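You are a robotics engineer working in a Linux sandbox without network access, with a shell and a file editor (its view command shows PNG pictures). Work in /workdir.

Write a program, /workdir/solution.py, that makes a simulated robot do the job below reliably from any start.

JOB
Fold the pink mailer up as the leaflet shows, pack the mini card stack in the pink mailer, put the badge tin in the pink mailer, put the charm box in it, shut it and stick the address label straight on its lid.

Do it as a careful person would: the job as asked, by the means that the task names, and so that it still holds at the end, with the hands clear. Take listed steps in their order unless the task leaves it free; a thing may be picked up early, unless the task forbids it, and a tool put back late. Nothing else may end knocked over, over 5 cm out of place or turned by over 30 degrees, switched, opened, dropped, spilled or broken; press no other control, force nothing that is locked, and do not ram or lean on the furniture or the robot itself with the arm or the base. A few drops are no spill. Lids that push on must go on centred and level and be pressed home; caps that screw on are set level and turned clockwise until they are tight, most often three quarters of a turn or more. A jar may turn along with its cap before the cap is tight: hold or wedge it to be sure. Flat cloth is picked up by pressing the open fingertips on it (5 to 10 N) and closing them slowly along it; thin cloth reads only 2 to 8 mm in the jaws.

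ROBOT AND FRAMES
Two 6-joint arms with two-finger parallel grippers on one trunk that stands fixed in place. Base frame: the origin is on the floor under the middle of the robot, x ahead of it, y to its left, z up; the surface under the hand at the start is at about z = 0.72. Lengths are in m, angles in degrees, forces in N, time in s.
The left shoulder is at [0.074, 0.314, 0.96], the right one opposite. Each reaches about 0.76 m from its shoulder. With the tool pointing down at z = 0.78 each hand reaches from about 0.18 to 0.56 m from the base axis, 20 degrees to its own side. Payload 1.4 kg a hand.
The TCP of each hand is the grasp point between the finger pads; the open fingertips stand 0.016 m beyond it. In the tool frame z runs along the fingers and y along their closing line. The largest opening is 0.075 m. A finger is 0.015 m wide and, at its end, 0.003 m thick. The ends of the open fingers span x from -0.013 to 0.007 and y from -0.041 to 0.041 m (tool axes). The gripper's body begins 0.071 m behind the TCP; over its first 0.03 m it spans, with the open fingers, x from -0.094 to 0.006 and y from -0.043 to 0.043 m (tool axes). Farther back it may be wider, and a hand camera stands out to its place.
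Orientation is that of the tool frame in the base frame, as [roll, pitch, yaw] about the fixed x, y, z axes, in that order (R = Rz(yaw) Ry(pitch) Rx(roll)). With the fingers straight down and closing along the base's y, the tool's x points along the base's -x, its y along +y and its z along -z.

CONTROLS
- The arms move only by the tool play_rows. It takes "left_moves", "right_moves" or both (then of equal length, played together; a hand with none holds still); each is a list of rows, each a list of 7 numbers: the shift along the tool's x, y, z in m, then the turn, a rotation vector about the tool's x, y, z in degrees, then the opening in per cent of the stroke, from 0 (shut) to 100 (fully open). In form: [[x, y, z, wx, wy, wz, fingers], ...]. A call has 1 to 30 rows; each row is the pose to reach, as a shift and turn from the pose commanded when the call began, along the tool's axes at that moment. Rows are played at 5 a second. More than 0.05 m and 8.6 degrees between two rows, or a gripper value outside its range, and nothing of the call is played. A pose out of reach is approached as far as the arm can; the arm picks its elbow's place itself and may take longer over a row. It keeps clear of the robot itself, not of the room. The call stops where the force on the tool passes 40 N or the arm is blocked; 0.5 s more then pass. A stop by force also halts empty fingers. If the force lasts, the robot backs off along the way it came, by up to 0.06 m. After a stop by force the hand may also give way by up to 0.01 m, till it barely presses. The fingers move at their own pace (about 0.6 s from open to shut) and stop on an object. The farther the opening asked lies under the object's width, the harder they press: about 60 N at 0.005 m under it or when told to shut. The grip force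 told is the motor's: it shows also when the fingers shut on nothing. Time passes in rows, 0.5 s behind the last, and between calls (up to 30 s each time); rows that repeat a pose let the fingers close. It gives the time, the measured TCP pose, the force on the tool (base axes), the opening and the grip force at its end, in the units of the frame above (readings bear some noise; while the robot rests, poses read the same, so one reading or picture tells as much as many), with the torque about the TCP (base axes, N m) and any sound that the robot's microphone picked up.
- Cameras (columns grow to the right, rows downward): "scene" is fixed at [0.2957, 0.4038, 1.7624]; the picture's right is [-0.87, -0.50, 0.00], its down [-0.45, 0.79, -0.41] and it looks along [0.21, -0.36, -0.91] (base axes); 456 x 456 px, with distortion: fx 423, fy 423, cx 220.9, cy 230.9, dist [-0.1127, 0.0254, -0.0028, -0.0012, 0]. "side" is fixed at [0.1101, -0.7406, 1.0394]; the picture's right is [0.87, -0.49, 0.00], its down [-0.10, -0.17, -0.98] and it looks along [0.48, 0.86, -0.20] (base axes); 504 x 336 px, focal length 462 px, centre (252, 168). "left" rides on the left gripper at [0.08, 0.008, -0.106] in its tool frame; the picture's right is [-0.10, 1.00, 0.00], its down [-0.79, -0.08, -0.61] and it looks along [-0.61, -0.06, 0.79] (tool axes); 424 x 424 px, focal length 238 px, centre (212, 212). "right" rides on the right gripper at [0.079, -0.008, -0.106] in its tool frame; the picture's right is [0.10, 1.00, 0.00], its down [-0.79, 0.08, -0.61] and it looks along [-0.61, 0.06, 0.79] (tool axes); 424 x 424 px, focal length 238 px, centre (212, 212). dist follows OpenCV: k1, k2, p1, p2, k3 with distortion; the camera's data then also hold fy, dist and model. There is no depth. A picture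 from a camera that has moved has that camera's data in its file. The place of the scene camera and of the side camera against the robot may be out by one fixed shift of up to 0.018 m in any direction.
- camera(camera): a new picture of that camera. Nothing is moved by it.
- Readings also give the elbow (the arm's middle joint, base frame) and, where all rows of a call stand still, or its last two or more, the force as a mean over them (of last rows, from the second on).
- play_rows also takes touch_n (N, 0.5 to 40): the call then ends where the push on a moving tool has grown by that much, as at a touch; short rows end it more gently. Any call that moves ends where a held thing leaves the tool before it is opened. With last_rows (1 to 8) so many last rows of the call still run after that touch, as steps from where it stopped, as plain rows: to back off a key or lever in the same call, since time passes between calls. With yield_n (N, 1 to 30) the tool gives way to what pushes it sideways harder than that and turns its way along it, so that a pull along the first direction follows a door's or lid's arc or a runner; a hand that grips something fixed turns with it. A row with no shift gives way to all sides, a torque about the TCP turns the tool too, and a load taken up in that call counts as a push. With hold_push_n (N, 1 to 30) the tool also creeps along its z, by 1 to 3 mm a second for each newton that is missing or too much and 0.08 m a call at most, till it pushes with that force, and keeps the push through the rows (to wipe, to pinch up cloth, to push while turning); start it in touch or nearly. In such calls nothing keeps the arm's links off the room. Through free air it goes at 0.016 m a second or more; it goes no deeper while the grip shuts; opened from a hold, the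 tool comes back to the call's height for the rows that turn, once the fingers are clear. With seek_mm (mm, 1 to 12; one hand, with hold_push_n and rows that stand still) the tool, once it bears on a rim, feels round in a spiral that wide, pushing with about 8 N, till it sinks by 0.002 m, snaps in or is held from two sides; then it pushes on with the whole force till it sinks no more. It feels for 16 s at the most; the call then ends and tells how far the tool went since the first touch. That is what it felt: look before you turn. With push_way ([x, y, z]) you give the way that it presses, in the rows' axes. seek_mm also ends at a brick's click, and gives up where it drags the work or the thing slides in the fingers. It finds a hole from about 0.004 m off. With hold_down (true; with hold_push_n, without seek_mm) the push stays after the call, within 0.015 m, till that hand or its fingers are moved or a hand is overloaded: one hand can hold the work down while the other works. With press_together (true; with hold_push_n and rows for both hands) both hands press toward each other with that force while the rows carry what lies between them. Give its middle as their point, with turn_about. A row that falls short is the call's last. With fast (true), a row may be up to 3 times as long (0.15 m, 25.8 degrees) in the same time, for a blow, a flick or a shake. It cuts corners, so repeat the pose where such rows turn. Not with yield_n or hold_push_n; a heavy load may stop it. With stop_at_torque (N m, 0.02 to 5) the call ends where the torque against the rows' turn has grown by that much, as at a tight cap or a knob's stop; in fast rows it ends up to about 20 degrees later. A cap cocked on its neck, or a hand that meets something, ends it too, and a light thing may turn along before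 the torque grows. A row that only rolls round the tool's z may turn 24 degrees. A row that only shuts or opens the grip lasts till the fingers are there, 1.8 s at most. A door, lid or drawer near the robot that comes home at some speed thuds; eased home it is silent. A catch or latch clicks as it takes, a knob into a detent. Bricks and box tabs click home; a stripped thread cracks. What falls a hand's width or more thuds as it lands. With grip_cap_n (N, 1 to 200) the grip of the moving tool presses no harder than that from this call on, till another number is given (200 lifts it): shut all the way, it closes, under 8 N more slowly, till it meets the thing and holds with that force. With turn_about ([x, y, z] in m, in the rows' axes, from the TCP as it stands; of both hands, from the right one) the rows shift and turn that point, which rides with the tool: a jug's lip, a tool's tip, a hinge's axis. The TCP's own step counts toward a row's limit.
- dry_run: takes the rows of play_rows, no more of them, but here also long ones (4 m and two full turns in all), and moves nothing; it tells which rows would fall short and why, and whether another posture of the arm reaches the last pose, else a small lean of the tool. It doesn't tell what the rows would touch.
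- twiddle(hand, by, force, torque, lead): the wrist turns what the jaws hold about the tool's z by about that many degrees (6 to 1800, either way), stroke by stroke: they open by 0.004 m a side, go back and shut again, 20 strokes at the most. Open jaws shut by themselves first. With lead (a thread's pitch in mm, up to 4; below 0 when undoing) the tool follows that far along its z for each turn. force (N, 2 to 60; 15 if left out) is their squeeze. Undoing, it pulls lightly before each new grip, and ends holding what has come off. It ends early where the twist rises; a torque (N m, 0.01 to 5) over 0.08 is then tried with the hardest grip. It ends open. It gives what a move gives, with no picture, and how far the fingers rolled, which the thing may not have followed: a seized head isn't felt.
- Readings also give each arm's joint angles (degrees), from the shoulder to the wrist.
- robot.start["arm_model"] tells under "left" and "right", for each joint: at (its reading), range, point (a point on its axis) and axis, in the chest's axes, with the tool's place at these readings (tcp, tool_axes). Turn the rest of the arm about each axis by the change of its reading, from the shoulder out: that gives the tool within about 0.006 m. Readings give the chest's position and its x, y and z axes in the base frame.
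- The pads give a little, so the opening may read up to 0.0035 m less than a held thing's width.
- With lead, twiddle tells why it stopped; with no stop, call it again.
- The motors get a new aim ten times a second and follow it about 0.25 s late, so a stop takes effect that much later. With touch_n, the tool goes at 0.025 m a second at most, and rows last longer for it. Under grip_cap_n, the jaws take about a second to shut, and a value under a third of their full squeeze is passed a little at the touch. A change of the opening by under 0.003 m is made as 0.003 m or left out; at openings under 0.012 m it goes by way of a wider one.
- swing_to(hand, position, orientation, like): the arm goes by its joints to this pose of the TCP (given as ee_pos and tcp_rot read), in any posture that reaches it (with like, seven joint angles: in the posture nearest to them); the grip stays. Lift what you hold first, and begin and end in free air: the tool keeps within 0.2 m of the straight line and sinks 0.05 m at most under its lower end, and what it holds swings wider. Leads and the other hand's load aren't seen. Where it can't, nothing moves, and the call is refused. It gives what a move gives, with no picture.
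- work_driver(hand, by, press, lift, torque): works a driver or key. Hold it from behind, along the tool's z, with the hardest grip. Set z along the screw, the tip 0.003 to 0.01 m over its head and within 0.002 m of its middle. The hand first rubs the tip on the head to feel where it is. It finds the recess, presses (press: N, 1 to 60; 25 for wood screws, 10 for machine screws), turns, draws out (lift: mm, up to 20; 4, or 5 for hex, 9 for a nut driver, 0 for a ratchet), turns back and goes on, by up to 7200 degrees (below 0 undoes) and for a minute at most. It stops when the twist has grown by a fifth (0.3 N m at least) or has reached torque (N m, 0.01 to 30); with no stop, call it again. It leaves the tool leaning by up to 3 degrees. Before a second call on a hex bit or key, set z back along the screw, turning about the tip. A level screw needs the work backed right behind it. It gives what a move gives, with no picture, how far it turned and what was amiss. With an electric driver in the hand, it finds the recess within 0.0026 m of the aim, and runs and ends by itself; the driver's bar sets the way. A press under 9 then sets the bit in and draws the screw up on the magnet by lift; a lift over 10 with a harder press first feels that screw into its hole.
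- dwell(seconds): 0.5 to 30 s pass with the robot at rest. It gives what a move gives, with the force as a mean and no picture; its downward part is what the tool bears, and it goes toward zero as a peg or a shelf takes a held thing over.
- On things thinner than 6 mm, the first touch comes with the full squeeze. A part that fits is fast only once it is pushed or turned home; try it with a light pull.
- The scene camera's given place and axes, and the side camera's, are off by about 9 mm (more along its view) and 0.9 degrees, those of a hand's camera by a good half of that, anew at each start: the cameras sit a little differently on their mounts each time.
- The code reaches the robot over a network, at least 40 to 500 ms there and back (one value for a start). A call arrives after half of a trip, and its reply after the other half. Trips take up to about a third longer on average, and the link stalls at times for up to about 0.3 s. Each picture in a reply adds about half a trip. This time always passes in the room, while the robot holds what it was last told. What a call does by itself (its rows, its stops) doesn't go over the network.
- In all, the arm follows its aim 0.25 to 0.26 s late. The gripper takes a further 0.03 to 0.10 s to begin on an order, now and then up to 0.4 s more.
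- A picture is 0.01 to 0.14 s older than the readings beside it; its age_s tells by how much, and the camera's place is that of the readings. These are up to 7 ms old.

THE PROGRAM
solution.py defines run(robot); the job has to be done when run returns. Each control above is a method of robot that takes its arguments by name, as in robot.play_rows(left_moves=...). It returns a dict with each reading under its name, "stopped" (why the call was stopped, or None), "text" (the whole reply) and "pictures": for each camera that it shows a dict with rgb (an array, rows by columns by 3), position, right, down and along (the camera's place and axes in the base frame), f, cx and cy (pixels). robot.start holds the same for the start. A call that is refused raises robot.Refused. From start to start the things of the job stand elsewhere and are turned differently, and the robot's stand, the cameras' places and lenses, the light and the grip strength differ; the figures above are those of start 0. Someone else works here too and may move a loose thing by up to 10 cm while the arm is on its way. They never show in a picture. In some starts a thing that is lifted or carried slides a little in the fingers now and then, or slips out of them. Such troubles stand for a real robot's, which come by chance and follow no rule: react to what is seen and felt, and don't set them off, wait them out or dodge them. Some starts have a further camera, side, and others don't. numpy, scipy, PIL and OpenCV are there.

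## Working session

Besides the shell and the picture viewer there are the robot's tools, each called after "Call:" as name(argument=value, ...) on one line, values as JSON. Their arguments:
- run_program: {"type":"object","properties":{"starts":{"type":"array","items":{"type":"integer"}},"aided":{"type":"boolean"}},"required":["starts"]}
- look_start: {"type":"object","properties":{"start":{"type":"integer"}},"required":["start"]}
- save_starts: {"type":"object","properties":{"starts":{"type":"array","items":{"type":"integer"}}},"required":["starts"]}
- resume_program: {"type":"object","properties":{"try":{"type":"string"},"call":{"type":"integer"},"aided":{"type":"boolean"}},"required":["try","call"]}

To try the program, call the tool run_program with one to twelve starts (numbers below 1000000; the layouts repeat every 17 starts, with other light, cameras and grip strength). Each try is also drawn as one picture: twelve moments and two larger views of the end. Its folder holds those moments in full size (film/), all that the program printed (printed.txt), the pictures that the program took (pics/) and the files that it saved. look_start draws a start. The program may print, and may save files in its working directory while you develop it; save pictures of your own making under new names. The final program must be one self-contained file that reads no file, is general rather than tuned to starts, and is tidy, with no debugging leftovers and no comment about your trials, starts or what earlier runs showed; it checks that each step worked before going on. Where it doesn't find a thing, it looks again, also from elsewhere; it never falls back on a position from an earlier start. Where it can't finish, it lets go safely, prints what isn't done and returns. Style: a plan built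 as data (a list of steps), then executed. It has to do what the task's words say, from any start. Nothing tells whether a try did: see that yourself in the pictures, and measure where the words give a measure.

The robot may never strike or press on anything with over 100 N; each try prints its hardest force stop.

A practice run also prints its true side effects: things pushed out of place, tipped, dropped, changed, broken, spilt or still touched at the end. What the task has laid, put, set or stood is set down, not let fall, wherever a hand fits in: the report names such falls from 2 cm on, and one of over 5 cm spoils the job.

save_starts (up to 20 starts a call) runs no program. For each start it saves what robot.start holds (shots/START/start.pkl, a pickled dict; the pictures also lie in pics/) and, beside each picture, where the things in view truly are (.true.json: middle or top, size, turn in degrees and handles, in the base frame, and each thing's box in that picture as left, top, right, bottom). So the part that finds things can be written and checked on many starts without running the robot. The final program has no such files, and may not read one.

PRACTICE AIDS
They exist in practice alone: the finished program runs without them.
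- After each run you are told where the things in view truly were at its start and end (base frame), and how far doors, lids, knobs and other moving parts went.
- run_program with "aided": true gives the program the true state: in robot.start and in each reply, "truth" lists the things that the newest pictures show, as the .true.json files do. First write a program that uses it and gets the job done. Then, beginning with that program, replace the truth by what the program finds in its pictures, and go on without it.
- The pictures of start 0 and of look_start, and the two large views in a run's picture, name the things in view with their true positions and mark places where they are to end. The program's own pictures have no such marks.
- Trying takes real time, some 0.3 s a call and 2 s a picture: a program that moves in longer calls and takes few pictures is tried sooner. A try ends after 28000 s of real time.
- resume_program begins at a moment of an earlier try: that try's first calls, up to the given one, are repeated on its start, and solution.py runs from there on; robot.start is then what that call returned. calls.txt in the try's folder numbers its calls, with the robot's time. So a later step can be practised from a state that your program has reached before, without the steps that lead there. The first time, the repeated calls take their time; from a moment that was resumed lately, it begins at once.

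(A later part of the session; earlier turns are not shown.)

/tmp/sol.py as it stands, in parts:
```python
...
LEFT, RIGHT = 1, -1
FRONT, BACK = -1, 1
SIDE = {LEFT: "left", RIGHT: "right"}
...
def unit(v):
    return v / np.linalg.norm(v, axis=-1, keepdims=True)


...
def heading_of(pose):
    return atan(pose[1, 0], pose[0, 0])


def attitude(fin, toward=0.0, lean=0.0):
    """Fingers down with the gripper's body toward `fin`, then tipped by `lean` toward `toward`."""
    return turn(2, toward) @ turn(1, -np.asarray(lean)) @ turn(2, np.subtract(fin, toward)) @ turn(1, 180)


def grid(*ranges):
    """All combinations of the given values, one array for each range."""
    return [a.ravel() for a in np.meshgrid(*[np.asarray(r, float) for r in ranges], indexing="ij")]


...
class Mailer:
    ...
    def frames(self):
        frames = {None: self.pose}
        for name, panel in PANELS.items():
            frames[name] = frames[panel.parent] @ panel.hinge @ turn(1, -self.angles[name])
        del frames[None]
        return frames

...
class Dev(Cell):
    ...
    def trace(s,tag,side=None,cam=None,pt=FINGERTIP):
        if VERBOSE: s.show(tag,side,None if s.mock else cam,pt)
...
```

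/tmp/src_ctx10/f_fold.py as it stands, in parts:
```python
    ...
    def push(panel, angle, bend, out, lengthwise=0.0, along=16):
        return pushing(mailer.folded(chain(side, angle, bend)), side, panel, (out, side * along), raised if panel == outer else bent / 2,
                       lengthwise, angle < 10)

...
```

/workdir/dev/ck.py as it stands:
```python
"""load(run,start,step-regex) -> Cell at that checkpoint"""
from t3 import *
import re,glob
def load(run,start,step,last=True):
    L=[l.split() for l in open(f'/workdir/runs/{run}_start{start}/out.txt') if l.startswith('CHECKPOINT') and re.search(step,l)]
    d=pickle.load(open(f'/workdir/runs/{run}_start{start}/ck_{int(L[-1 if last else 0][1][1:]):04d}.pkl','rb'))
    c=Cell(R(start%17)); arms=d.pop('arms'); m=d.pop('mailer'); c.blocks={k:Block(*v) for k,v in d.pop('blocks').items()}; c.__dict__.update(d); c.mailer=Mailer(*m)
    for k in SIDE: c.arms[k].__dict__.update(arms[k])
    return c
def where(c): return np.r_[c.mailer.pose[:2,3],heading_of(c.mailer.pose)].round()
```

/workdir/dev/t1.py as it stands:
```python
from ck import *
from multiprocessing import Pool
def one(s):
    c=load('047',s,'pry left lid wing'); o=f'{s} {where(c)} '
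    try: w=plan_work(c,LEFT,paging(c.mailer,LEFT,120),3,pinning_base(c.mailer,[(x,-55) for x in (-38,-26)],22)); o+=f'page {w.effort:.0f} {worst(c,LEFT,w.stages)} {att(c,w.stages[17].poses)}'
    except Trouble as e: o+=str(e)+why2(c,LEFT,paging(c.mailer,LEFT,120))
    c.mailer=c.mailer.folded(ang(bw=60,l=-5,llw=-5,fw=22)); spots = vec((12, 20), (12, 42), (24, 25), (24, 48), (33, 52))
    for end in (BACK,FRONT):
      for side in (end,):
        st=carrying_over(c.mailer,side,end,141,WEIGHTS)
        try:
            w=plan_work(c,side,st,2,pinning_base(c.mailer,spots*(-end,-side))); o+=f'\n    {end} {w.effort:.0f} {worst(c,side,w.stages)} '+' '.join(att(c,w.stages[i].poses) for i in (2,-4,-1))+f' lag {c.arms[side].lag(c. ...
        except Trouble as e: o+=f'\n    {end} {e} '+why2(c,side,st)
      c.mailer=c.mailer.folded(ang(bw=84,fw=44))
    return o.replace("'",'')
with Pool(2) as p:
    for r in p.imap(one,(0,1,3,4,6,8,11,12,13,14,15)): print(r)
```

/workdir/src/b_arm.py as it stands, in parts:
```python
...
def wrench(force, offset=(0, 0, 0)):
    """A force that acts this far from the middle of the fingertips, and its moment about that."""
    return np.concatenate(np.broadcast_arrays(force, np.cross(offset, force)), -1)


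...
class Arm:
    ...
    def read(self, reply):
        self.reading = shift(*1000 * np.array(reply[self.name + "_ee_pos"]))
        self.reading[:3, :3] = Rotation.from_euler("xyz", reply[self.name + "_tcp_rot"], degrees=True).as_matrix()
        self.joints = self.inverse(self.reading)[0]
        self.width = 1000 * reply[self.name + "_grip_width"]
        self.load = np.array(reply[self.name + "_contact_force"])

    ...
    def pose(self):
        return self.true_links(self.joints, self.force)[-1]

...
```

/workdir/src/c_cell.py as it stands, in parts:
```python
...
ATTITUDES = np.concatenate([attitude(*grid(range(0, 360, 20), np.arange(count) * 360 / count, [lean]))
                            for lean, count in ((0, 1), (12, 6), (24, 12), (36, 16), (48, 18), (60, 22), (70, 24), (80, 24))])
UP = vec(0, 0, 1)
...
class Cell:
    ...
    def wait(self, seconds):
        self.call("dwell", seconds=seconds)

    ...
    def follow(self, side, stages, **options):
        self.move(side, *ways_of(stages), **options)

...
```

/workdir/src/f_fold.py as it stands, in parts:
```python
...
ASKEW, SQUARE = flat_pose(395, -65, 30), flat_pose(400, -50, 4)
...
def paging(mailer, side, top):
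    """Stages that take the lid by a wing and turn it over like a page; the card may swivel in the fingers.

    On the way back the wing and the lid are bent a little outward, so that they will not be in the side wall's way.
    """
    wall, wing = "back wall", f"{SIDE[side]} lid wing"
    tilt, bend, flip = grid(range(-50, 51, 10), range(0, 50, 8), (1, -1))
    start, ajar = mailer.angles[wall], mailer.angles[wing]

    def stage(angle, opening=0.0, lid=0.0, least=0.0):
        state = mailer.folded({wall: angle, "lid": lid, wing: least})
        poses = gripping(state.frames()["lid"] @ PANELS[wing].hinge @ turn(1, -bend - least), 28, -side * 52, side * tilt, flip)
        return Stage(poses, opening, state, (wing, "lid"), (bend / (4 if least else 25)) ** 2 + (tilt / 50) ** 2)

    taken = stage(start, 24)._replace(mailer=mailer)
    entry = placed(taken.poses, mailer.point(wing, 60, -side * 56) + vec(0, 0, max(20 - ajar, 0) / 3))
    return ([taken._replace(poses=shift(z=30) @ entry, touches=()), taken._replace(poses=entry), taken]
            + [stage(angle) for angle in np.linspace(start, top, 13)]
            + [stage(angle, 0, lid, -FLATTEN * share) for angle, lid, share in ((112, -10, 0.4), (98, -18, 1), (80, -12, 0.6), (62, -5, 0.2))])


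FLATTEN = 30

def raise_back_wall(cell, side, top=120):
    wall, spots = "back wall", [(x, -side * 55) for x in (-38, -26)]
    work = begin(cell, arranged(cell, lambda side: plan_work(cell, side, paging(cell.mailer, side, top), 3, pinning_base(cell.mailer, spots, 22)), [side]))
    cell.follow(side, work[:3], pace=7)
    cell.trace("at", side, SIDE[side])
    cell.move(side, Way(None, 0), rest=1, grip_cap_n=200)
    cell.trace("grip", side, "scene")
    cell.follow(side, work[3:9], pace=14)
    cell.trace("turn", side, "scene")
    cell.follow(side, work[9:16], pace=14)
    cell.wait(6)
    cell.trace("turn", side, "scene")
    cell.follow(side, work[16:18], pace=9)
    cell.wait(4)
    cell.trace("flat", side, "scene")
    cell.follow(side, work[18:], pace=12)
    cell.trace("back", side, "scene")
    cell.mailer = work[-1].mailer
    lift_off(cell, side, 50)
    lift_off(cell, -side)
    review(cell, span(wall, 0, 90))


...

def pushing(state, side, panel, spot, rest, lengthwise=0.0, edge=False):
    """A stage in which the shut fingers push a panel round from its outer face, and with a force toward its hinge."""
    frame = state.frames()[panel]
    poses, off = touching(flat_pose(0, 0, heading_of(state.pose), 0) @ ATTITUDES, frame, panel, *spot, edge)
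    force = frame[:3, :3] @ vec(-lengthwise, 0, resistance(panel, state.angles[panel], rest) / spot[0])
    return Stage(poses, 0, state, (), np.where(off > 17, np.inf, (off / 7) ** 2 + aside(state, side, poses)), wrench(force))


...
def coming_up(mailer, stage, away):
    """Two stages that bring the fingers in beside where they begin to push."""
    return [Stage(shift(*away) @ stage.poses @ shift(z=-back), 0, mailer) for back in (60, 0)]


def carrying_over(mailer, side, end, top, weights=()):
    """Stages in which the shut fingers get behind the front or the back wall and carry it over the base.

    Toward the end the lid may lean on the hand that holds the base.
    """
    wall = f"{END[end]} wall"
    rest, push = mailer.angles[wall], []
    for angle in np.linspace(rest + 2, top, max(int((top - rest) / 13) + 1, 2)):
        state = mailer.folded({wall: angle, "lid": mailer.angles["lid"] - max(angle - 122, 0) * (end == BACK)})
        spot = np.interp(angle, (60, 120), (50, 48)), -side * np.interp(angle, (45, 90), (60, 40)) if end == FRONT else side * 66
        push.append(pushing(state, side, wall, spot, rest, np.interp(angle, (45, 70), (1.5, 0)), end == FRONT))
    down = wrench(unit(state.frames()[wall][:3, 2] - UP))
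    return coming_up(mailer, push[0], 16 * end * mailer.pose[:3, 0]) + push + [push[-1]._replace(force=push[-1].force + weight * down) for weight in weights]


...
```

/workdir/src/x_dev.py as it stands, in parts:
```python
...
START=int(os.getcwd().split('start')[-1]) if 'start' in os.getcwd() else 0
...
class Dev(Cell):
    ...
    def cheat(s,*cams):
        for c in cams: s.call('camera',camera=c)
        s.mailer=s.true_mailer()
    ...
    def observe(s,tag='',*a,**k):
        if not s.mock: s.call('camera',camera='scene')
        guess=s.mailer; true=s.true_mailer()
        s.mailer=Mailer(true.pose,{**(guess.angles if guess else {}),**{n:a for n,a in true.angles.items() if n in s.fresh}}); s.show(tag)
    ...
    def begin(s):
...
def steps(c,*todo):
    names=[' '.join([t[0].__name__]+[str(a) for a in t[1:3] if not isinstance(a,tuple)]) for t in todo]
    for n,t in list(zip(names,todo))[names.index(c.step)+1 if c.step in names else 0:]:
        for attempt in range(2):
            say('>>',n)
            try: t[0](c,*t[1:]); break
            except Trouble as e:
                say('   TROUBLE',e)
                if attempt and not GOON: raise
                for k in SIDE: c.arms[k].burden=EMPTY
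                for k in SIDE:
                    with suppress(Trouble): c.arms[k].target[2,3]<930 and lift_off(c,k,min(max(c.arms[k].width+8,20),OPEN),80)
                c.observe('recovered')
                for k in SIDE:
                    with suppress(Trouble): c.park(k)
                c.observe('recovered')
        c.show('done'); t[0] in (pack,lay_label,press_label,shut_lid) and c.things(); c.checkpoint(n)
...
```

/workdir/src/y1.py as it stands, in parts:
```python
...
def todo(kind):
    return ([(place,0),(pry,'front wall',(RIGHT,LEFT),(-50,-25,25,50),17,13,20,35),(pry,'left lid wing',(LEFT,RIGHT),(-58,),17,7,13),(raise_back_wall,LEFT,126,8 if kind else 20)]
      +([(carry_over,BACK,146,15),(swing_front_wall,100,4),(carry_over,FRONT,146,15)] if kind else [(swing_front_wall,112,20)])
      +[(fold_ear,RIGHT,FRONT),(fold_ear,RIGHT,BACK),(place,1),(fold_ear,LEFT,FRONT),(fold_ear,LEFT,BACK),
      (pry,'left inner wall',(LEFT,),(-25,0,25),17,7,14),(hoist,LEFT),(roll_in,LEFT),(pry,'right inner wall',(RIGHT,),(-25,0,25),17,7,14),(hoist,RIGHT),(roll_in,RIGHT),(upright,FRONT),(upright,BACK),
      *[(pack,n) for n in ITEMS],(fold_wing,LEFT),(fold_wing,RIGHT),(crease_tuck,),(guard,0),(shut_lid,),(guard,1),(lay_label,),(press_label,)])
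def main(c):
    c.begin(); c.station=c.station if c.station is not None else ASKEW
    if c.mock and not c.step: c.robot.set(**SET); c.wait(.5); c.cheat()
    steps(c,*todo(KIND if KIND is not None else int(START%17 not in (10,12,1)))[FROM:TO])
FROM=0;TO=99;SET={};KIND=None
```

```bash
cd /workdir && for s in 0 1 3 8 11 14; do echo "== $s"; awk '/^>> raise_back_wall/{f=1} f&&/CHECKPOINT/{exit} f' runs/047_start$s/out.txt | grep -E " (grip|turn|back|done) |thread left" | sed -E 's/\| \[[^]]*\]//; s/ (rfe|rbe|row|rwt|low|lbe|lfe|fw|riw|liw|lwt)~?=[-0-9.]+//g; s/ +/ /g' | cut -c1-170 | tail -6; done; sed -n '/^def prying/,/^def paging/p' src/f_fold.py | head -50
```

```text
== 0
 thread left 0.2s room 7 effort 25 {} 6/-78/59 -111/-71/66
#160 t271 grip tip[167.5 100.8 16.1] err[ 0.6 -0.3 -0.3] F[0.7 1.8 2.2] w2.1 lag [3. 0.] 28.0 0 llw=32
#162 t274 turn tip[127.8 102.1 101.7] err[12.2 -2.1 4. ] F[ 2.7 -2.4 -2. ] w2.1 lag [12. 3.] 26.0 8 bw=32 llw=19 l=11
#164 t278 turn tip[-10.5 102.9 106.8] err[ 5.7 -2.4 12. ] F[1.1 4.7 1.1] w2.1 lag [17. 4.] 27.0 5 bw~=32 llw=7.0 l~=11
#167 t290 back tip[ 98.3 107.1 105.9] err[ 1.3 2.8 -1.8] F[-1.2 3. 2.7] w2.1 lag [3. 2.] 27.0 0 bw=63 llw=17 l=1.7
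#172 t298 done 27.0 0 bw~=63 llw=17 l~=1.0
== 1
 thread left 0.3s room 14 effort 21 {} 5/-77/51 -111/-71/66
#141 t244 grip tip[167.1 99.7 20.4] err[0.5 0.8 1.1] F[-1.5 2.1 2. ] w2.2 lag [7. 1.] 24.0 0 llw=39
#143 t247 turn tip[134.7 101.2 93.7] err[13.1 -4.2 0.8] F[ 2.2 -2.9 -2.1] w2.2 lag [16. 4.] 21.0 6 bw=36 llw=5.2 l=12
#145 t251 turn tip[ -9.2 104.1 106.5] err[ 7. -1.4 11.9] F[1.4 5.6 0.4] w2.2 lag [9. 3.] 24.0 6 bw=122 llw=7.3 l~=12
#148 t275 back tip[103.7 112.4 98.7] err[-0.1 7. -5.5] F[-1. 3.7 1.9] w2.2 lag [6. 2.] 24.0 0 bw=63 llw=2.0 l=-0.8
#153 t282 done 24.0 0 bw~=63 llw=11 l~=-0.8
== 3
 thread left 0.2s room 19 effort 44 {'beam': (-7, 15), 'mailer': (-2, 15)} -0/-90/42 -104/-55/52
#141 t223 grip tip[167.2 93.7 24.1] err[ 0.7 -2.5 1.9] F[0.4 2.3 1. ] w2.2 lag [7. 2.] 20.0 0 llw=46
#143 t227 turn tip[130.7 102.2 98.7] err[12.2 -2.9 3.4] F[ 1.5 -2.9 -3.5] w2.2 lag [12. 3.] 18.0 8 llw=12 l=12 bw=32
#145 t230 turn tip[ -7.3 109.2 100.6] err[9. 3.8 5.9] F[1.3 8.9 3.6] w2.2 lag [12. 3.] 20.0 4 llw=6.6 l~=12 bw~=32
#148 t242 back tip[100.2 110.6 100.8] err[-0.1 5.5 -5.2] F[-1.9 2. -0.2] w2.2 lag [5. 1.] 20.0 0 llw=9 l=0.7 bw=62
#153 t249 done 20.0 0 llw=14 l~=0.7 bw~=62
== 8
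 thread left 0.3s room 14 effort 26 {'mat': (-3, 1)} -0/-90/42 -111/-71/66
#204 t330 grip tip[166.9 92.3 22.7] err[ 0.3 -4.1 0.6] F[0.5 2.8 1.6] w2.0 lag [7. 2.] 32.0 0 llw=47
#206 t334 turn tip[134.9 93.9 107.8] err[ 16.4 -11.2 12.5] F[ 1.5 -3.6 -2.3] w2.0 lag [22. 4.] 29.0 14 bw=25 llw=12 l=14
#208 t338 turn tip[-12. 103. 103.6] err[ 4.2 -2.4 8.9] F[2.2 8.6 3.2] w2.0 lag [13. 4.] 34.0 4 bw=121 llw=5.7 l~=14
#211 t350 back tip[103.6 107.4 100.7] err[-0.1 2. -3.5] F[-0.7 3.5 2.5] w2.0 lag [2. 1.] 33.0 0 bw=63 llw=1.0
#216 t357 done 33.0 0 bw~=63 llw=10
== 11
 thread left 0.3s room 9 effort 25 {} 9/-64/53 -111/-71/66
#184 t276 grip tip[168.7 96.7 20.5] err[ 2.2 -2.2 1.3] F[-1.1 1.8 0.7] w2.2 lag [5. 1.] 17.0 0 llw=39
#186 t279 turn tip[129.2 103. 93.1] err[10.7 -2.1 -2.2] F[ 3. -2.7 -4.3] w2.2 lag [12. 3.] 16.0 5 llw=12 bw=32 l=14
#188 t282 turn tip[ -6.4 104.9 103.9] err[ 9.8 -0.6 9.3] F[0.4 5.5 5.2] w2.2 lag [17. 4.] 17.0 5 llw=6.9 bw~=32 l~=14
#191 t294 back tip[100.7 109. 100.3] err[ 0.5 3.9 -5.6] F[-2.7 3. 2.7] w2.2 lag [3. 1.] 17.0 0 llw=9.0 bw=61 l=2.0
#196 t301 done 17.0 0 llw=16 bw~=61 l~=0.9
== 14
 thread left 0.3s room 7 effort 30 {} 5/-77/51 -107/-64/59
#210 t359 grip tip[167.6 99.3 19.4] err[ 0.7 0.5 -0.2] F[-1.5 1.9 2.9] w2.1 lag [4. 0.] 24.0 0 llw=39
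#212 t362 turn tip[121.6 105.2 92.4] err[ 6. 1. -5.3] F[ 3. -2.4 -4.7] w2.1 lag [10. 3.] 24.0 1 bw=44 llw=18 l=6.8
#214 t366 turn tip[ -9.2 108.5 100.3] err[7.1 3.2 5.5] F[0.1 5.7 1.8] w2.0 lag [11. 3.] 24.0 3 bw=118 llw=5.1 l~=6.8
#217 t378 back tip[ 98. 109.2 101.6] err[ 1. 4.9 -6.2] F[-2.3 4.3 2.3] w2.1 lag [5. 1.] 25.0 0 bw=58 llw=17 l=3.9
#222 t385 done 25.0 0 bw=58 llw=17
def prying(mailer, panel, alongs, pin, rock=32, dip=2):
    """Stages in which one finger pins the card behind a crease while the other grips the panel's edge and takes it up."""
    reach, start = PANELS[panel].outline[:, 0].max(), mailer.angles[panel]
    hinge = mailer.folded({panel: 0}).frames()[panel]
    fin, along, nod = grid((90, -90), alongs, range(-40, 41, 10))
    behind = min(OPEN - reach - 1, 16)

    def stage(tilt, gripped=False, height=0.0, force=pin, share=1.0):
        angle = start + max(tilt, 0) * (1 + behind / reach) * gripped
        width = reach * cos(angle - tilt) + behind * cos(tilt) - 3 if gripped else OPEN
        pivot = hinge @ shift(-behind, along, CARD / 2 + height)
        poses = pivot @ turn(1, -tilt) @ shift(width / 2 + 3, 0, 6 * np.abs(sin(nod))) @ turn(0, nod) @ attitude(fin) @ shift(*-FINGERTIP)
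        load = wrench(-force * UP, share * (pivot[:, :3, 3] - apply(poses, FINGERTIP)))
        return Stage(poses, reach * cos(start) - 7 if gripped else OPEN, mailer.folded({panel: angle}), (panel, PANELS[panel].parent),
                     np.abs(nod) / 30, load)

    return ([stage(-2, height=height, force=0) for height in (45, 18, 0)] + [stage(-2, share=0), stage(-dip, True, share=0.6)]
            + [stage(tilt, True) for tilt in (rock / 2, rock)] + [stage(rock), stage(rock / 2, height=25, force=0)])


def level(cell, side, stage):
    """Press both open fingertips down; tells how the planned poses must be moved to lie as the fingers found the work."""
    arm, correction = cell.arms[side], np.eye(4)
    ends = [fingertip(finger, stage.opening) for finger in (1, -1)]
    for _ in range(2):
        cell.move(side, Way(correction @ stage.poses, None, stage.force), pace=4)
        planned = apply(stage.poses, ends)
        rise = apply(arm.pose, ends)[:, 2] - planned[:, 2]
        line = planned[0] - planned[1]
        tilt = unit(np.cross(line, UP)) * atan(rise[0] - rise[1], np.linalg.norm(line))
        correction = shift(z=rise.mean()) @ about(planned.mean(0), pose_of(np.r_[0, 0, 0, tilt]))
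        say("   level", rise)
    return correction


def pry(cell, panel, sides, alongs, least, squeeze, pin, rock=34, pace=9, tries=6):
    """Pry a flat panel up, again and again, until it stays open by an angle."""
    side = arranged(cell, lambda side: plan_work(cell, side, prying(cell.mailer, panel, alongs, pin, rock), 8), sides).side
    cell.park(-side)
    variant = cell.thread(side, prying(cell.mailer, panel, alongs, pin, rock), 8)
    cell.travel(side, picks(prying(cell.mailer, panel, alongs, pin, rock), variant)[0].poses, OPEN)
    before, dip = 0, 2
    for attempt in range(tries + 1):
        cell.follow(side, picks(prying(cell.mailer, panel, alongs, pin, rock), variant)[1:2], pace=12)
        look(cell, side, [span(panel, 0, 35)] * (attempt > 0))
        if cell.mailer.angles[panel] >= least or attempt == tries:
            break
        if attempt and cell.mailer.angles[panel] < before + 3:
            pin, squeeze, dip = min(pin + 3, 22), min(squeeze + 3, 15), min(dip + 1, 4)
        before = cell.mailer.angles[panel]
```

```bash
cd /workdir && cat > dev/ed.py <<'E'
def sub(p,*pairs):
    p='/workdir/'+p; s=open(p).read()
    for a,b in pairs:
        assert s.count(a)==1,(p,a,s.count(a))
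        s=s.replace(a,b)
    open(p,'w').write(s)
E
cd dev; python3 - <<'E'
from ed import sub
sub('src/f_fold.py',
('''    On the way back the wing and the lid are bent a little outward, so that they will not be in the side wall's way.
''','''    On the way back the wing is bent outward, so that it will not stand in the side wall's way.
'''),
('def stage(angle, opening=0.0, lid=0.0, least=0.0):','def stage(angle, opening=0.0, least=0.0):'),
('{wall: angle, "lid": lid, wing: least}','{wall: angle, "lid": 0, wing: least}'),
('''            + [stage(angle, 0, lid, -FLATTEN * share) for angle, lid, share in ((112, -10, 0.4), (98, -18, 1), (80, -12, 0.6), (62, -5, 0.2))])''',
 '''            + [stage(angle, 0, -FLATTEN * share) for angle, share in ((top, 0.5), (top, 1), (108, 0.8), (92, 0.6), (78, 0.4), (66, 0.2))])'''),
('top=120):','top=128):'),
('''    cell.follow(side, work[9:16], pace=14)
    cell.wait(6)
    cell.trace("turn", side, "scene")
    cell.follow(side, work[16:18], pace=9)
    cell.wait(4)
''','''    cell.follow(side, work[9:18], pace=12)
    cell.wait(15)
'''),
('''def pushing(state, side, panel, spot, rest, lengthwise=0.0, edge=False):''','''def pushing(state, side, panel, spot, rest, lengthwise=0.0, edge=False, attitudes=ATTITUDES):'''),
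('heading_of(state.pose), 0) @ ATTITUDES, frame, panel','heading_of(state.pose), 0) @ attitudes, frame, panel'),
('''        spot = np.interp(angle, (60, 120), (50, 48)), -side * np.interp(angle, (45, 90), (60, 40)) if end == FRONT else side * 66
        push.append(pushing(state, side, wall, spot, rest, np.interp(angle, (45, 70), (1.5, 0)), end == FRONT))
''','''        if end == FRONT:
            spot = 49, -side * np.interp(angle, (45, 90), (60, 40))
            push.append(pushing(state, side, wall, spot, rest, np.interp(angle, (45, 70), (1.5, 0)), True))
        else:
            spot = np.interp(angle, (70, 110), (HIGH, 48)), side * 60
            push.append(pushing(state, side, wall, spot, rest, attitudes=FROM_BEHIND[side] if angle < 80 else ATTITUDES))
'''),
('''def carrying_over(''','''HIGH = 56
FROM_BEHIND = {side: attitude(*side * np.array(grid(range(-50, 31, 8), range(-155, -104, 5))).repeat(8, 1), np.tile(np.arange(42, 78, 5), 121)) for side in SIDE}


def carrying_over('''))
E
sed -i 's/paging(c.mailer,LEFT,120)/paging(c.mailer,LEFT,128)/g; s/bw=60,l=-5,llw=-5/bw=62,l=0,llw=-5/; s/for end in (BACK,FRONT)/for end in (BACK,)/' t1.py; time python3 t1.py
```

```text
0 [398. -15.  28.] page 68 {} -138/-93/49
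    1 55 {} -10/-130/62 -20/-131/60 -20/-131/60 lag 80 pin 100/40/48
1 [ 415. -122.   25.] page 58 {} -138/-92/49
    1 39 {room: (-2, 0)} -2/-130/57 -20/-131/60 -20/-131/60 lag 106 pin -100/-0/36
3 [ 321. -138.   20.] no clear way for the left hand15:{bea: -28, mai: -2} 16:{bea: -3, mai: -2}
    1 52 {} -18/-130/67 -20/-131/60 -20/-131/60 lag 93 pin -100/22/36
4 [394. -79.  32.] page 57 {} -138/-92/49
    1 34 {} -18/-130/67 -20/-131/60 -20/-131/60 lag 91 pin -100/-0/36
6 [401. -46.  27.] page 92 {mat: (-9, 1)} -138/-93/49
    1 56 {} -10/-130/62 -20/-131/60 -20/-131/60 lag 89 pin 100/40/48
8 [ 379. -145.   34.] page 64 {mat: (-3, 1)} -135/-82/42
    1 33 {} -34/-135/67 -40/-135/70 -40/-135/70 lag 97 pin -100/-0/36
11 [361. -99.  18.] page 71 {badge tin: (-2, 2)} -138/-92/49
    1 54 {room: (-3, 0)} -10/-130/62 -20/-131/60 -20/-131/60 lag 92 pin -100/22/36
12 [383. -50.  33.] page 64 {} -138/-92/49
    1 36 {} -10/-130/62 -20/-131/60 -20/-131/60 lag 85 pin -100/-0/36
13 [ 365. -144.   31.] page 58 {} -138/-92/49
    1 34 {} -34/-135/67 -40/-135/70 -40/-135/70 lag 95 pin -100/-0/36
14 [385.   6.  24.] page 92 {room: (-3, 15)} -138/-93/49
    1 59 {} -2/-125/62 -20/-131/60 -20/-131/60 lag 74 pin -100/22/36
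15 [394. -68.  29.] page 60 {} -138/-92/49
    1 35 {} -10/-130/62 -20/-131/60 -20/-131/60 lag 89 pin -100/-0/36
real	0m36.027s
user	1m5.450s
sys	0m2.870s
```

```bash
cd /workdir/dev; python3 - <<'E'
from ed import sub
sub('src/f_fold.py',
('''            + [stage(angle) for angle in np.linspace(start, top, 13)]
            + [stage(angle, 0, -FLATTEN * share) for angle, share in ((top, 0.5), (top, 1), (108, 0.8), (92, 0.6), (78, 0.4), (66, 0.2))])''',
 '''            + [stage(angle, 0, -FLATTEN * np.interp(angle, (96, top), (0, 1))) for angle in np.linspace(start, top, 13)]
            + [stage(angle, 0, -FLATTEN * share) for angle, share in ((106, 0.75), (86, 0.5), (66, 0.2))])'''),
('work[9:18]','work[9:16]'),('work[18:]','work[16:]'),
('''    down = wrench(unit(state.frames()[wall][:3, 2] - UP))
    return coming_up(mailer, push[0], 16 * end * mailer.pose[:3, 0]) + push + [push[-1]._replace(force=push[-1].force + weight * down) for weight in weights]
''','''    last, down = push[-1], unit(state.frames()[wall][:3, 2] - UP)
    bear = [last._replace(force=last.force + wrench(weight * down), cost=last.cost + 2 * weight * (1 - last.poses[:, :3, 2] @ down)) for weight in weights]
    return coming_up(mailer, push[0], 16 * end * mailer.pose[:3, 0]) + push + bear
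'''))
sub('src/y1.py',
('''(raise_back_wall,LEFT,126,8 if kind else 20)]
      +([(carry_over,BACK,146,15),(swing_front_wall,100,4),(carry_over,FRONT,146,15)] if kind else [(swing_front_wall,112,20)])
''','''(raise_back_wall,LEFT)]
      +[(carry_over,BACK),(swing_front_wall,100,4),(carry_over,FRONT)]
'''),
('''      (pry,'left inner wall',(LEFT,),(-25,0,25),17,7,14),(hoist,LEFT),(roll_in,LEFT),(pry,'right inner wall',(RIGHT,),(-25,0,25),17,7,14),(hoist,RIGHT),(roll_in,RIGHT),(upright,FRONT),(upright,BACK),
''','''      (raise_side,LEFT),(straighten_back,LEFT),(roll_in,LEFT),(raise_side,RIGHT),(roll_in,RIGHT),(guard,0),
'''),("(crease_tuck,),(guard,0),","(crease_tuck,),"),
("    steps(c,*todo(KIND if KIND is not None else int(START%17 not in (10,12,1)))[FROM:TO])","    global FLATTEN\n    FLATTEN=(20,30,38)[START%3]\n    steps(c,*todo(1)[FROM:TO])"))
E
sed -i 's/w.stages\[17\]/w.stages[15]/; s/(0,1,3,4,6,8,11,12,13,14,15)/(0,1,3,4,8,14)/' t1.py; time python3 t1.py; cat m.sh; cd ..; dev/m.sh 6 x_dev.py y1.py film=2 "G={'FROM':3,'TO':7,'GOON':0,'SET':dict(fw=20,llw=18),'VERBOSE':1}" "pose=(.39,-.06,30)" mu_table=.45 mu_finger=.7 | cut -c1-200
```

```text
0 [398. -15.  28.] page 51 {} -145/-108/64
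    1 60 {} 6/-130/57 20/-158/36 20/180/24 lag 65 pin 100/40/48
1 [ 415. -122.   25.] page 47 {} -149/-114/72
    1 44 {} 6/-130/57 20/-150/24 20/-150/24 lag 99 pin -100/-0/36
3 [ 321. -138.   20.] page 52 {} -149/-114/72
    1 58 {} -2/-135/52 0/-150/24 0/-150/24 lag 86 pin -100/22/36
4 [394. -79.  32.] page 44 {} -149/-114/72
    1 41 {} 14/-145/52 20/-160/48 20/180/24 lag 78 pin -100/-0/36
8 [ 379. -145.   34.] page 52 {mat: (-3, 1)} -149/-114/72
    1 40 {room: (-2, 0)} -10/-150/47 -20/-158/36 -20/-150/24 lag 93 pin -100/-0/36
14 [385.   6.  24.] page 73 {} -141/-101/56
    1 64 {} -2/-125/62 0/-158/36 0/180/24 lag 56 pin -100/22/36
#!/bin/bash
cd /workdir; python3 dev/loc2.py "$@" 2>&1 | grep -v '^  File\|^    [a-z~^]\|^ *[~^]\|^Traceback' | sed 's/ 721.4\]/]/; s/ 0\.0 / /' | cut -c1-${W:-230}
>> raise_back_wall 1
   thread left 0.2s room 9 effort 28 {} 6/-78/59 -77/-102/73
   thread right 0.9s room 31 effort 18 {'mailer': (-3, 5)} -80/22/36
   thread left 0.3s room 9 effort 28 {} 6/-78/59 -77/-102/73
   thread right 0.8s room 31 effort 18 {'mailer': (-3, 5)} -80/22/36
#7 t20 at tip[166.3 102.4  15.1] err[-0.5  1.4 -1.2] F[-1.6  3.8  3.8] w24.0 lag [4. 0.] | [390.1 -60. ] 30.0 fw=17 llw=19
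#8 t21 grip tip[168.3  99.7  16. ] err[ 1.5 -1.4 -0.4] F[-2.3  2.7  2.2] w2.6 lag [3. 0.] | [391.1 -59.3] 29.8 fw=17 l=-0.6 llw=32
#9 t24 turn tip[127.  106.3  90.1] err[ 6.6  1.  -3.9] F[ 6.3 -1.9 -4.9] w2.8 lag [9. 2.] | [395.3 -56.8 722.4] 28.1 1.1 fw=18 bw=49 l=3.4 llw=3.1
#11 t43 flat tip[-10.2 107.5  98.2] err[ 1.8  3.9 -0. ] F[ 0.9  1.6 -0.6] w2.8 lag [4. 1.] | [387.6 -51.8 721.5] 33.1 fw=17 bw=123 l=5.9 llw=-22
#12 t46 back tip[101.  105.3 106.2] err[0.8 0.  0.1] F[-3.3  1.5  2. ] w1.2 lag [3. 1.] | [392.7 -49.7] 31.1 fw=18 bw=70 l=-3.5 llw=-5.3
#17 t59 done | [392.3 -49.6] 31.4 fw=17 bw=67 llw=-14
>> carry_over 1
   thread left 0.7s room 19 effort 18 {} -2/-140/52 0/-150/24
   thread right 0.9s room 21 effort 19 {'mailer': (-3, 5)} -100/-0/36
   thread left 1.1s room 19 effort 18 {} -2/-140/52 0/-150/24
   thread right 0.9s room 21 effort 19 {'mailer': (-3, 5)} -100/-0/36
   NO WAY right [392. -50.  31.]
#21 t72 in tip[93.4 60.1 51.8] err[-0.1  0.1  0.3] F[3.1 0.3 1.8] w0.0 lag [7. 1.] | [392.4 -49.5] 31.4 fw=17 bw=67 llw=-14
#22 t76 over tip[18.6 59.8 40.2] err[ 2.7 -0.2  6.4] F[ 9.7 -1.4  4.1] w-0.1 lag [23.  3.] | [392.4 -49.5] 31.4 fw=17 bw=135 l=-1.0 lbe=-1.7 llw=-14 rbe=-1.7
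#23 t77 bear tip[18.7 59.9 40.5] err[ 2.5 -0.1  6.3] F[10.1 -1.3  5.9] w-0.1 lag [32.  5.] | [392.4 -49.5] 31.4 fw=17 bw=135 l=-1.7 lbe=-2.3 llw=-14 rbe=-2.3
#24 t78 bear tip[18.7 59.7 39.5] err[ 2.5 -0.3  5.4] F[ 3.8  7.8 15.4] w-0.1 lag [56.  9.] | [392.4 -49.5] 31.4 fw=17 bw=136 l=-2.8 lbe=-3.1 llw=-14 rbe=-3.1
#25 t79 bear tip[18.4 59.8 39.1] err[ 2.3 -0.2  5. ] F[ 5.6  6.8 22. ] w-0.1 lag [81. 12.] | [392.4 -49.5] 31.4 fw=17 bw=136 l=-3.6 lbe=-3.7 llw=-14 rbe=-3.7
#26 t109 held tip[19.5 59.6 37.7] err[ 3.3 -0.4  3.6] F[ 7.   4.9 21.4] w-0.1 lag [81. 12.] | [392.2 -49.6] 31.6 fw=17 bw=136 l=-3.8 lbe=-4.2 llw=-14 rbe=-4.2
#31 t125 done | [391.9 -49.6] 31.7 fw=17 bw=86 llw=-14
>> swing_front_wall 100 4
   thread right 0.1s room 19 effort 1 {} -80/24/56 -92/116/22
#33 t133 at tip[-87.4 -68.   27.4] err[-0.3 -0.   0.1] F[-3.6 -2.   6.5] w50.6 lag [4. 0.] | [391.9 -49.6] 31.7 fw=17 bw=84 llw=-14
#34 t134 grip tip[-83.8 -68.9  29.6] err[ 3.3 -0.9  2.3] F[-2.8 -0.   5. ] w2.9 lag [5. 1.] | [396.9 -46.4 722. ] 33.0 0.3 fw=35 bw=83 llw=-14
#35 t137 turn tip[-34.3 -68.5  50.4] err[ 9.6 -0.5  5.6] F[-6.3  1.8  7.5] w2.9 lag [23.  4.] | [401.5 -44.8 722.9] 31.9 1.0 fw=97 bw=84 llw=-14 row=1.0
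#40 t151 done | [398.4 -47.3] 32.5 fw=45 bw=82 llw=-14
>> carry_over -1
   thread right 0.9s room 28 effort 17 {} -80/40/48 -80/30/24
   thread left 0.7s room 63 effort 29 {'mailer': (-8, 7)} -120/-90/24
   thread right 1.4s room 28 effort 17 {} -80/40/48 -80/30/24
   thread left 0.6s room 63 effort 29 {'mailer': (-8, 7)} -120/-90/24
   thread left 0.7s room 20 effort 28 {} -100/-0/24
   NO WAY right [398. -47.  32.]
#44 t165 in tip[-108.6  -59.3   30.8] err[-0.4 -0.1  0.1] F[-4.   0.1  5.6] w-0.0 lag [4. 0.] | [398.5 -47.3] 32.5 fw=46 bw=82 llw=-14
#45 t169 over tip[-21.4 -47.1  39.4] err[-5.5 -7.1  4. ] F[-11.2  -5.1   9.3] w-0.1 lag [15.  3.] | [398.7 -47.1] 32.7 fw=134 bw=82 lfe=-0.7 llw=-14 rfe=-0.7
#46 t170 bear tip[-21.3 -46.4  38.1] err[-6.  -6.4  3.5] F[-6.1 -5.5  9.3] w-0.1 lag [12.  2.] | [398.7 -47.1] 32.7 fw=134 bw=82 lfe=-1.1 llw=-14 rfe=-1.1
#47 t171 bear tip[-21.2 -46.4  37.9] err[-5.9 -6.4  3.2] F[-8.3 -4.4 14.2] w-0.1 lag [18.  2.] | [398.7 -47.1] 32.7 fw=134 bw=82 lfe=-1.3 llw=-14 rfe=-1.3
#48 t172 bear tip[-21.  -46.3  37.6] err[-5.7 -6.3  2.9] F[-10.3  -4.1  20.2] w-0.1 lag [30.  4.] | [398.7 -47.1] 32.7 fw=135 bw=82 lfe=-1.7 llw=-14 rfe=-1.7
#49 t202 held tip[-21.2 -45.9  34.9] err[-5.9 -5.9  0.3] F[-10.   -1.6  19. ] w-0.1 lag [27.  3.] | [399.  -46.9] 32.8 fw=136 bw=81 lfe=-4.0 llw=-14 rfe=-4.0
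#54 t218 done | [399.1 -46.8] 32.9 fw=84 bw=81 llw=-14
near {'d': 0.02, 'who': ('right_cap7', 'beam'), 'call': 33} hits [('lf-1_1', 'left_lid_wing'), ('rrail', 'lid')]
real	0m18.406s
user	0m34.444s
sys	0m1.450s
```

```bash
cd /workdir && cat > src/y4.py <<'E'
def main(c):
    c.begin(); c.sounds=[]; c.step=None if c.mock else 'x'
    if c.mock: c.robot.set(**SET); c.wait(.5); c.cheat(); c.station=SQUARE
    c.observe('start')
    steps(c,(raise_side,RIGHT),(straighten_back,RIGHT),(roll_in,RIGHT))
GOON=0
SET=dict(fw=(80,140),bw=(78,138),llw=10,rfe=84,rbe=80,lfe=83,lbe=81,low=44,liw=45)
E
sed -i 's/for attempt in range(2):/for attempt in range(TRIES):/; s/if attempt and not GOON: raise/if attempt==TRIES-1 and not GOON: raise/; s/^GOON=1; /TRIES=2; GOON=1; /' src/x_dev.py; echo "TRIES=1" >> src/y4.py
W=200 dev/m.sh 13 x_dev.py y4.py film=2 "pose=(.416,-.131,6)" mu_table=.45 mu_finger=.7 | sed -E 's/ (lfe|lbe|low|liw|llw)=[-0-9.]+//g; s/ lag \[[^]]*\]//; s/ +/ /g'
```

```text
#3 t4 start | [ 416. -131. ] 6.0 fw=80 bw=77 rfe=84 rbe=80
>> raise_side -1
 thread right 0.3s room 16 effort 64 {'table': (-11, 1), 'mailer': (-10, 1)} 20/49/60 0/49/60
 thread left 0.2s room 10 effort 7 {} -90/-79/10 -90/-79/10
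#7 t19 lifted tip[-62.6 31.3 100.4] err[-0. 0.2 -1.6] F[ 4.7 -9.2 -0.3] w2.4 | [ 411.9 -131. 762.3] 6.3 22.0 fw=54 bw=67 rfe=79 rbe=75 row=-0.6
#8 t22 under tip[ -21.3 -203. 22.9] err[ 0.7 -3.4 0.1] F[-0.7 -4.9 4.3] w-0.0 | [ 410.3 -127.5 763.5] 6.9 23.8 fw=52 bw=64 rfe=79 rbe=75 row=1.0
#9 t25 down tip[-53.3 35.7 37.5] err[ 0.7 4.6 -6. ] F[ 1.3 -1.2 16.8] w2.9 | [ 416. -126.4 ] 6.4 fw=88 bw=65 l=-0.5 rfe=78 rbe=74 row=11 rwt=6.1 r
#10 t30 up tip[ -21.2 -100.7 114. ] err[ 0.8 -0.3 1. ] F[ 2.7 -5.6 -1.7] w-0.0 | [ 416. -126.4 ] 6.4 fw=88 bw=65 rfe=88 rbe=84 row=78 rwt=6.7 riw=5.9
#14 t41 done | [ 415.9 -126.4 ] 6.4 fw=89 bw=66 rfe=84 rbe=78 row=40 rwt=1.7 riw=1.4
>> straighten_back -1
 NO WAY right [ 416. -126. 6.]
 NO WAY right [ 416. -126. 6.]
 NO WAY right [400. -50. 5.]
 NO WAY right [400. -70. -5.]
 NO WAY right [430. -70. 5.]
 NO WAY right [400. -90. 5.]
 NO WAY right [370. -70. 5.]
 NO WAY right [400. -70. 15.]
 NO WAY right [400. -30. -5.]
 NO WAY right [430. -30. 5.]
 NO WAY right [430. -50. -5.]
 NO WAY right [370. -30. 5.]
 NO WAY right [400. -30. 15.]
 thread right 0.1s room 1 effort 20 {'table': (-3, 1), 'mailer': (-8, 2)} -14/105/67 -20/115/60
 thread left 0.1s room 41 effort 7 {} -90/-79/10 -90/-79/10
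 slide 95 [ 52.4 -72.1 11.4]
 thread left 0.1s room 20 effort 0 {} -90/-85/15 -102/-96/15
 thread right 0.1s room 35 effort 0 {} 90/-0/1 79/-11/1
 slide 3 [ 1.8 -2.9 0. ]
 thread right 0.1s room 1 effort 32 {'mailer': (-11, 2)} -22/110/57 -20/115/60
 thread left 0.1s room 52 effort 7 {} -90/-79/10 -90/-79/10
#23 t66 upright tip[ 59.2 -59.9 54.9] err[1.9 0.1 1.5] F[-2.1 0.4 2.3] w-0.0 | [372. -53.8 722.5] -5.1 1.2 fw=89 bw=89 rfe=84 rbe=83 row=36 rwt=1.
#24 t69 done | [372. -53.8] -5.1 fw=88 bw=74 rfe=83 rbe=80 row=36 rwt=1.7 riw=1.4
>> roll_in -1
 NO WAY right [372. -54. -5.]
 thread right 0.2s room 29 effort 8 {} -6/65/41 0/0/24
 NO WAY left [372. -54. -5.]
 thread right 0.2s room 36 effort 7 {} -6/65/41 0/-0/24
 NO WAY left [400. -50. 0.]
 thread right 0.2s room 34 effort 7 {} -7/59/42 0/-0/24
 NO WAY left [385. -50. 10.]
 thread right 0.2s room 28 effort 8 {} -6/65/41 0/0/24
 NO WAY left [370. -50. -5.]
 thread right 0.2s room 35 effort 7 {} -7/59/42 0/0/24
 NO WAY left [430. -50. 5.]
 thread right 0.2s room 32 effort 7 {} -8/54/44 0/0/24
 NO WAY left [400. -90. 5.]
 thread right 0.2s room 32 effort 7 {} -8/54/44 0/0/24
 NO WAY left [415. -50. 15.]
 thread right 0.2s room 32 effort 8 {} -7/59/42 0/0/24
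 NO WAY left [355. -50. 5.]
 thread right 0.2s room 36 effort 7 {} -4/71/40 0/-0/24
 NO WAY left [415. -50. -10.]
 thread right 0.2s room 30 effort 8 {} -6/65/41 0/0/24
 NO WAY left [385. -90. -5.]
 thread right 0.2s room 30 effort 7 {} -10/49/46 0/-0/24
 NO WAY left [370. -90. 10.]
 thread right 0.2s room 34 effort 7 {} -7/59/42 0/-0/24
 NO WAY left [430. -90. 0.]
 thread right 0.2s room 37 effort 7 {} -6/65/41 0/0/24
 NO WAY left [445. -50. -5.]
 thread right 0.2s room 25 effort 8 {} -3/77/39 0/-0/24
 NO WAY left [385. -50. -15.]
 thread right 0.2s room 30 effort 7 {} -10/49/46 0/0/24
 NO WAY left [385. -70. 20.]
 thread right 0.2s room 31 effort 7 {} -10/49/46 0/0/24
 NO WAY left [385. -30. 20.]
 thread right 0.2s room 30 effort 7 {} -10/49/46 0/0/24
 NO WAY left [415. -90. 15.]
 thread right 0.2s room 26 effort 8 {} -7/59/42 0/-0/24
 NO WAY left [355. -90. 0.]
 thread right 0.2s room 34 effort 7 {} -6/65/41 0/-0/24
 NO WAY left [415. -90. -10.]
 thread right 0.2s room 32 effort 7 {} -8/54/44 0/0/24
 NO WAY left [355. -30. 15.]
 thread right 0.2s room 31 effort 7 {} -10/49/46 0/0/24
 NO WAY left [445. -70. 15.]
 thread right 0.2s room 34 effort 7 {} -7/59/42 0/0/24
 NO WAY left [445. -30. 15.]
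 NO WAY right [340. -30. -5.]
 thread right 0.2s room 28 effort 7 {} -11/45/48 0/-0/24
 NO WAY left [415. -70. 25.]
 thread right 0.2s room 32 effort 8 {} -8/54/44 0/0/24
 NO WAY left [340. -70. 15.]
 thread right 0.2s room 30 effort 7 {} -10/49/46 0/-0/24
 NO WAY left [415. -30. 25.]
 NO WAY right [355. -70. -15.]
 NO WAY right [355. -30. -15.]
 thread right 0.2s room 28 effort 8 {} -4/71/40 0/-0/24
 NO WAY left [415. -70. -20.]
 thread right 0.2s room 25 effort 8 {} -4/71/40 0/-0/24
 NO WAY left [415. -30. -20.]
 thread right 0.2s room 38 effort 7 {} -4/71/40 0/-0/24
 thread left 0.3s room 7 effort 24 {'other arm': (-8, 2)} 90/-79/10
 NO WAY right [445. -70. -15.]
 NO WAY right [325. -70. 5.]
 thread right 0.2s room 39 effort 7 {} -4/71/40 0/-0/24
 thread left 0.2s room 12 effort 32 {'other arm': (-10, 2)} 90/-79/10
 NO WAY right [445. -30. -15.]
 thread right 0.2s room 32 effort 178 {'mailer': (-12, 12), 'beam': (-12, 13)} -7/59/42 0/0/20
 NO WAY left [325. -30. 5.]
 thread right 0.2s room 30 effort 7 {} -10/49/46 0/-0/24
 NO WAY left [355. -50. 25.]
 thread right 0.2s room 31 effort 7 {} -10/49/46 0/-0/24
 NO WAY left [ 445. -110. 10.]
 thread right 0.2s room 30 effort 8 {} -10/49/46 0/0/24
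 NO WAY left [ 385. -110. 20.]
 thread right 0.2s room 30 effort 7 {} -10/49/46 0/0/24
 NO WAY left [ 400. -130. 5.]
 thread right 0.2s room 29 effort 7 {} -11/45/48 0/-0/24
 NO WAY left [445. -50. 25.]
 thread right 0.2s room 20 effort 11 {'beam': (-2, 1)} 0/90/38 0/-0/24
 NO WAY left [385. -90. -20.]
 thread right 0.2s room 28 effort 7 {} -11/45/48 0/-0/24
 NO WAY left [385. -50. 30.]
 TROUBLE the arms cannot get at the work
sol.Trouble: the arms cannot get at the work

near {'d': 0.053, 'who': ('left_rail', 'right_f1_0'), 'call': 12} hits []
```

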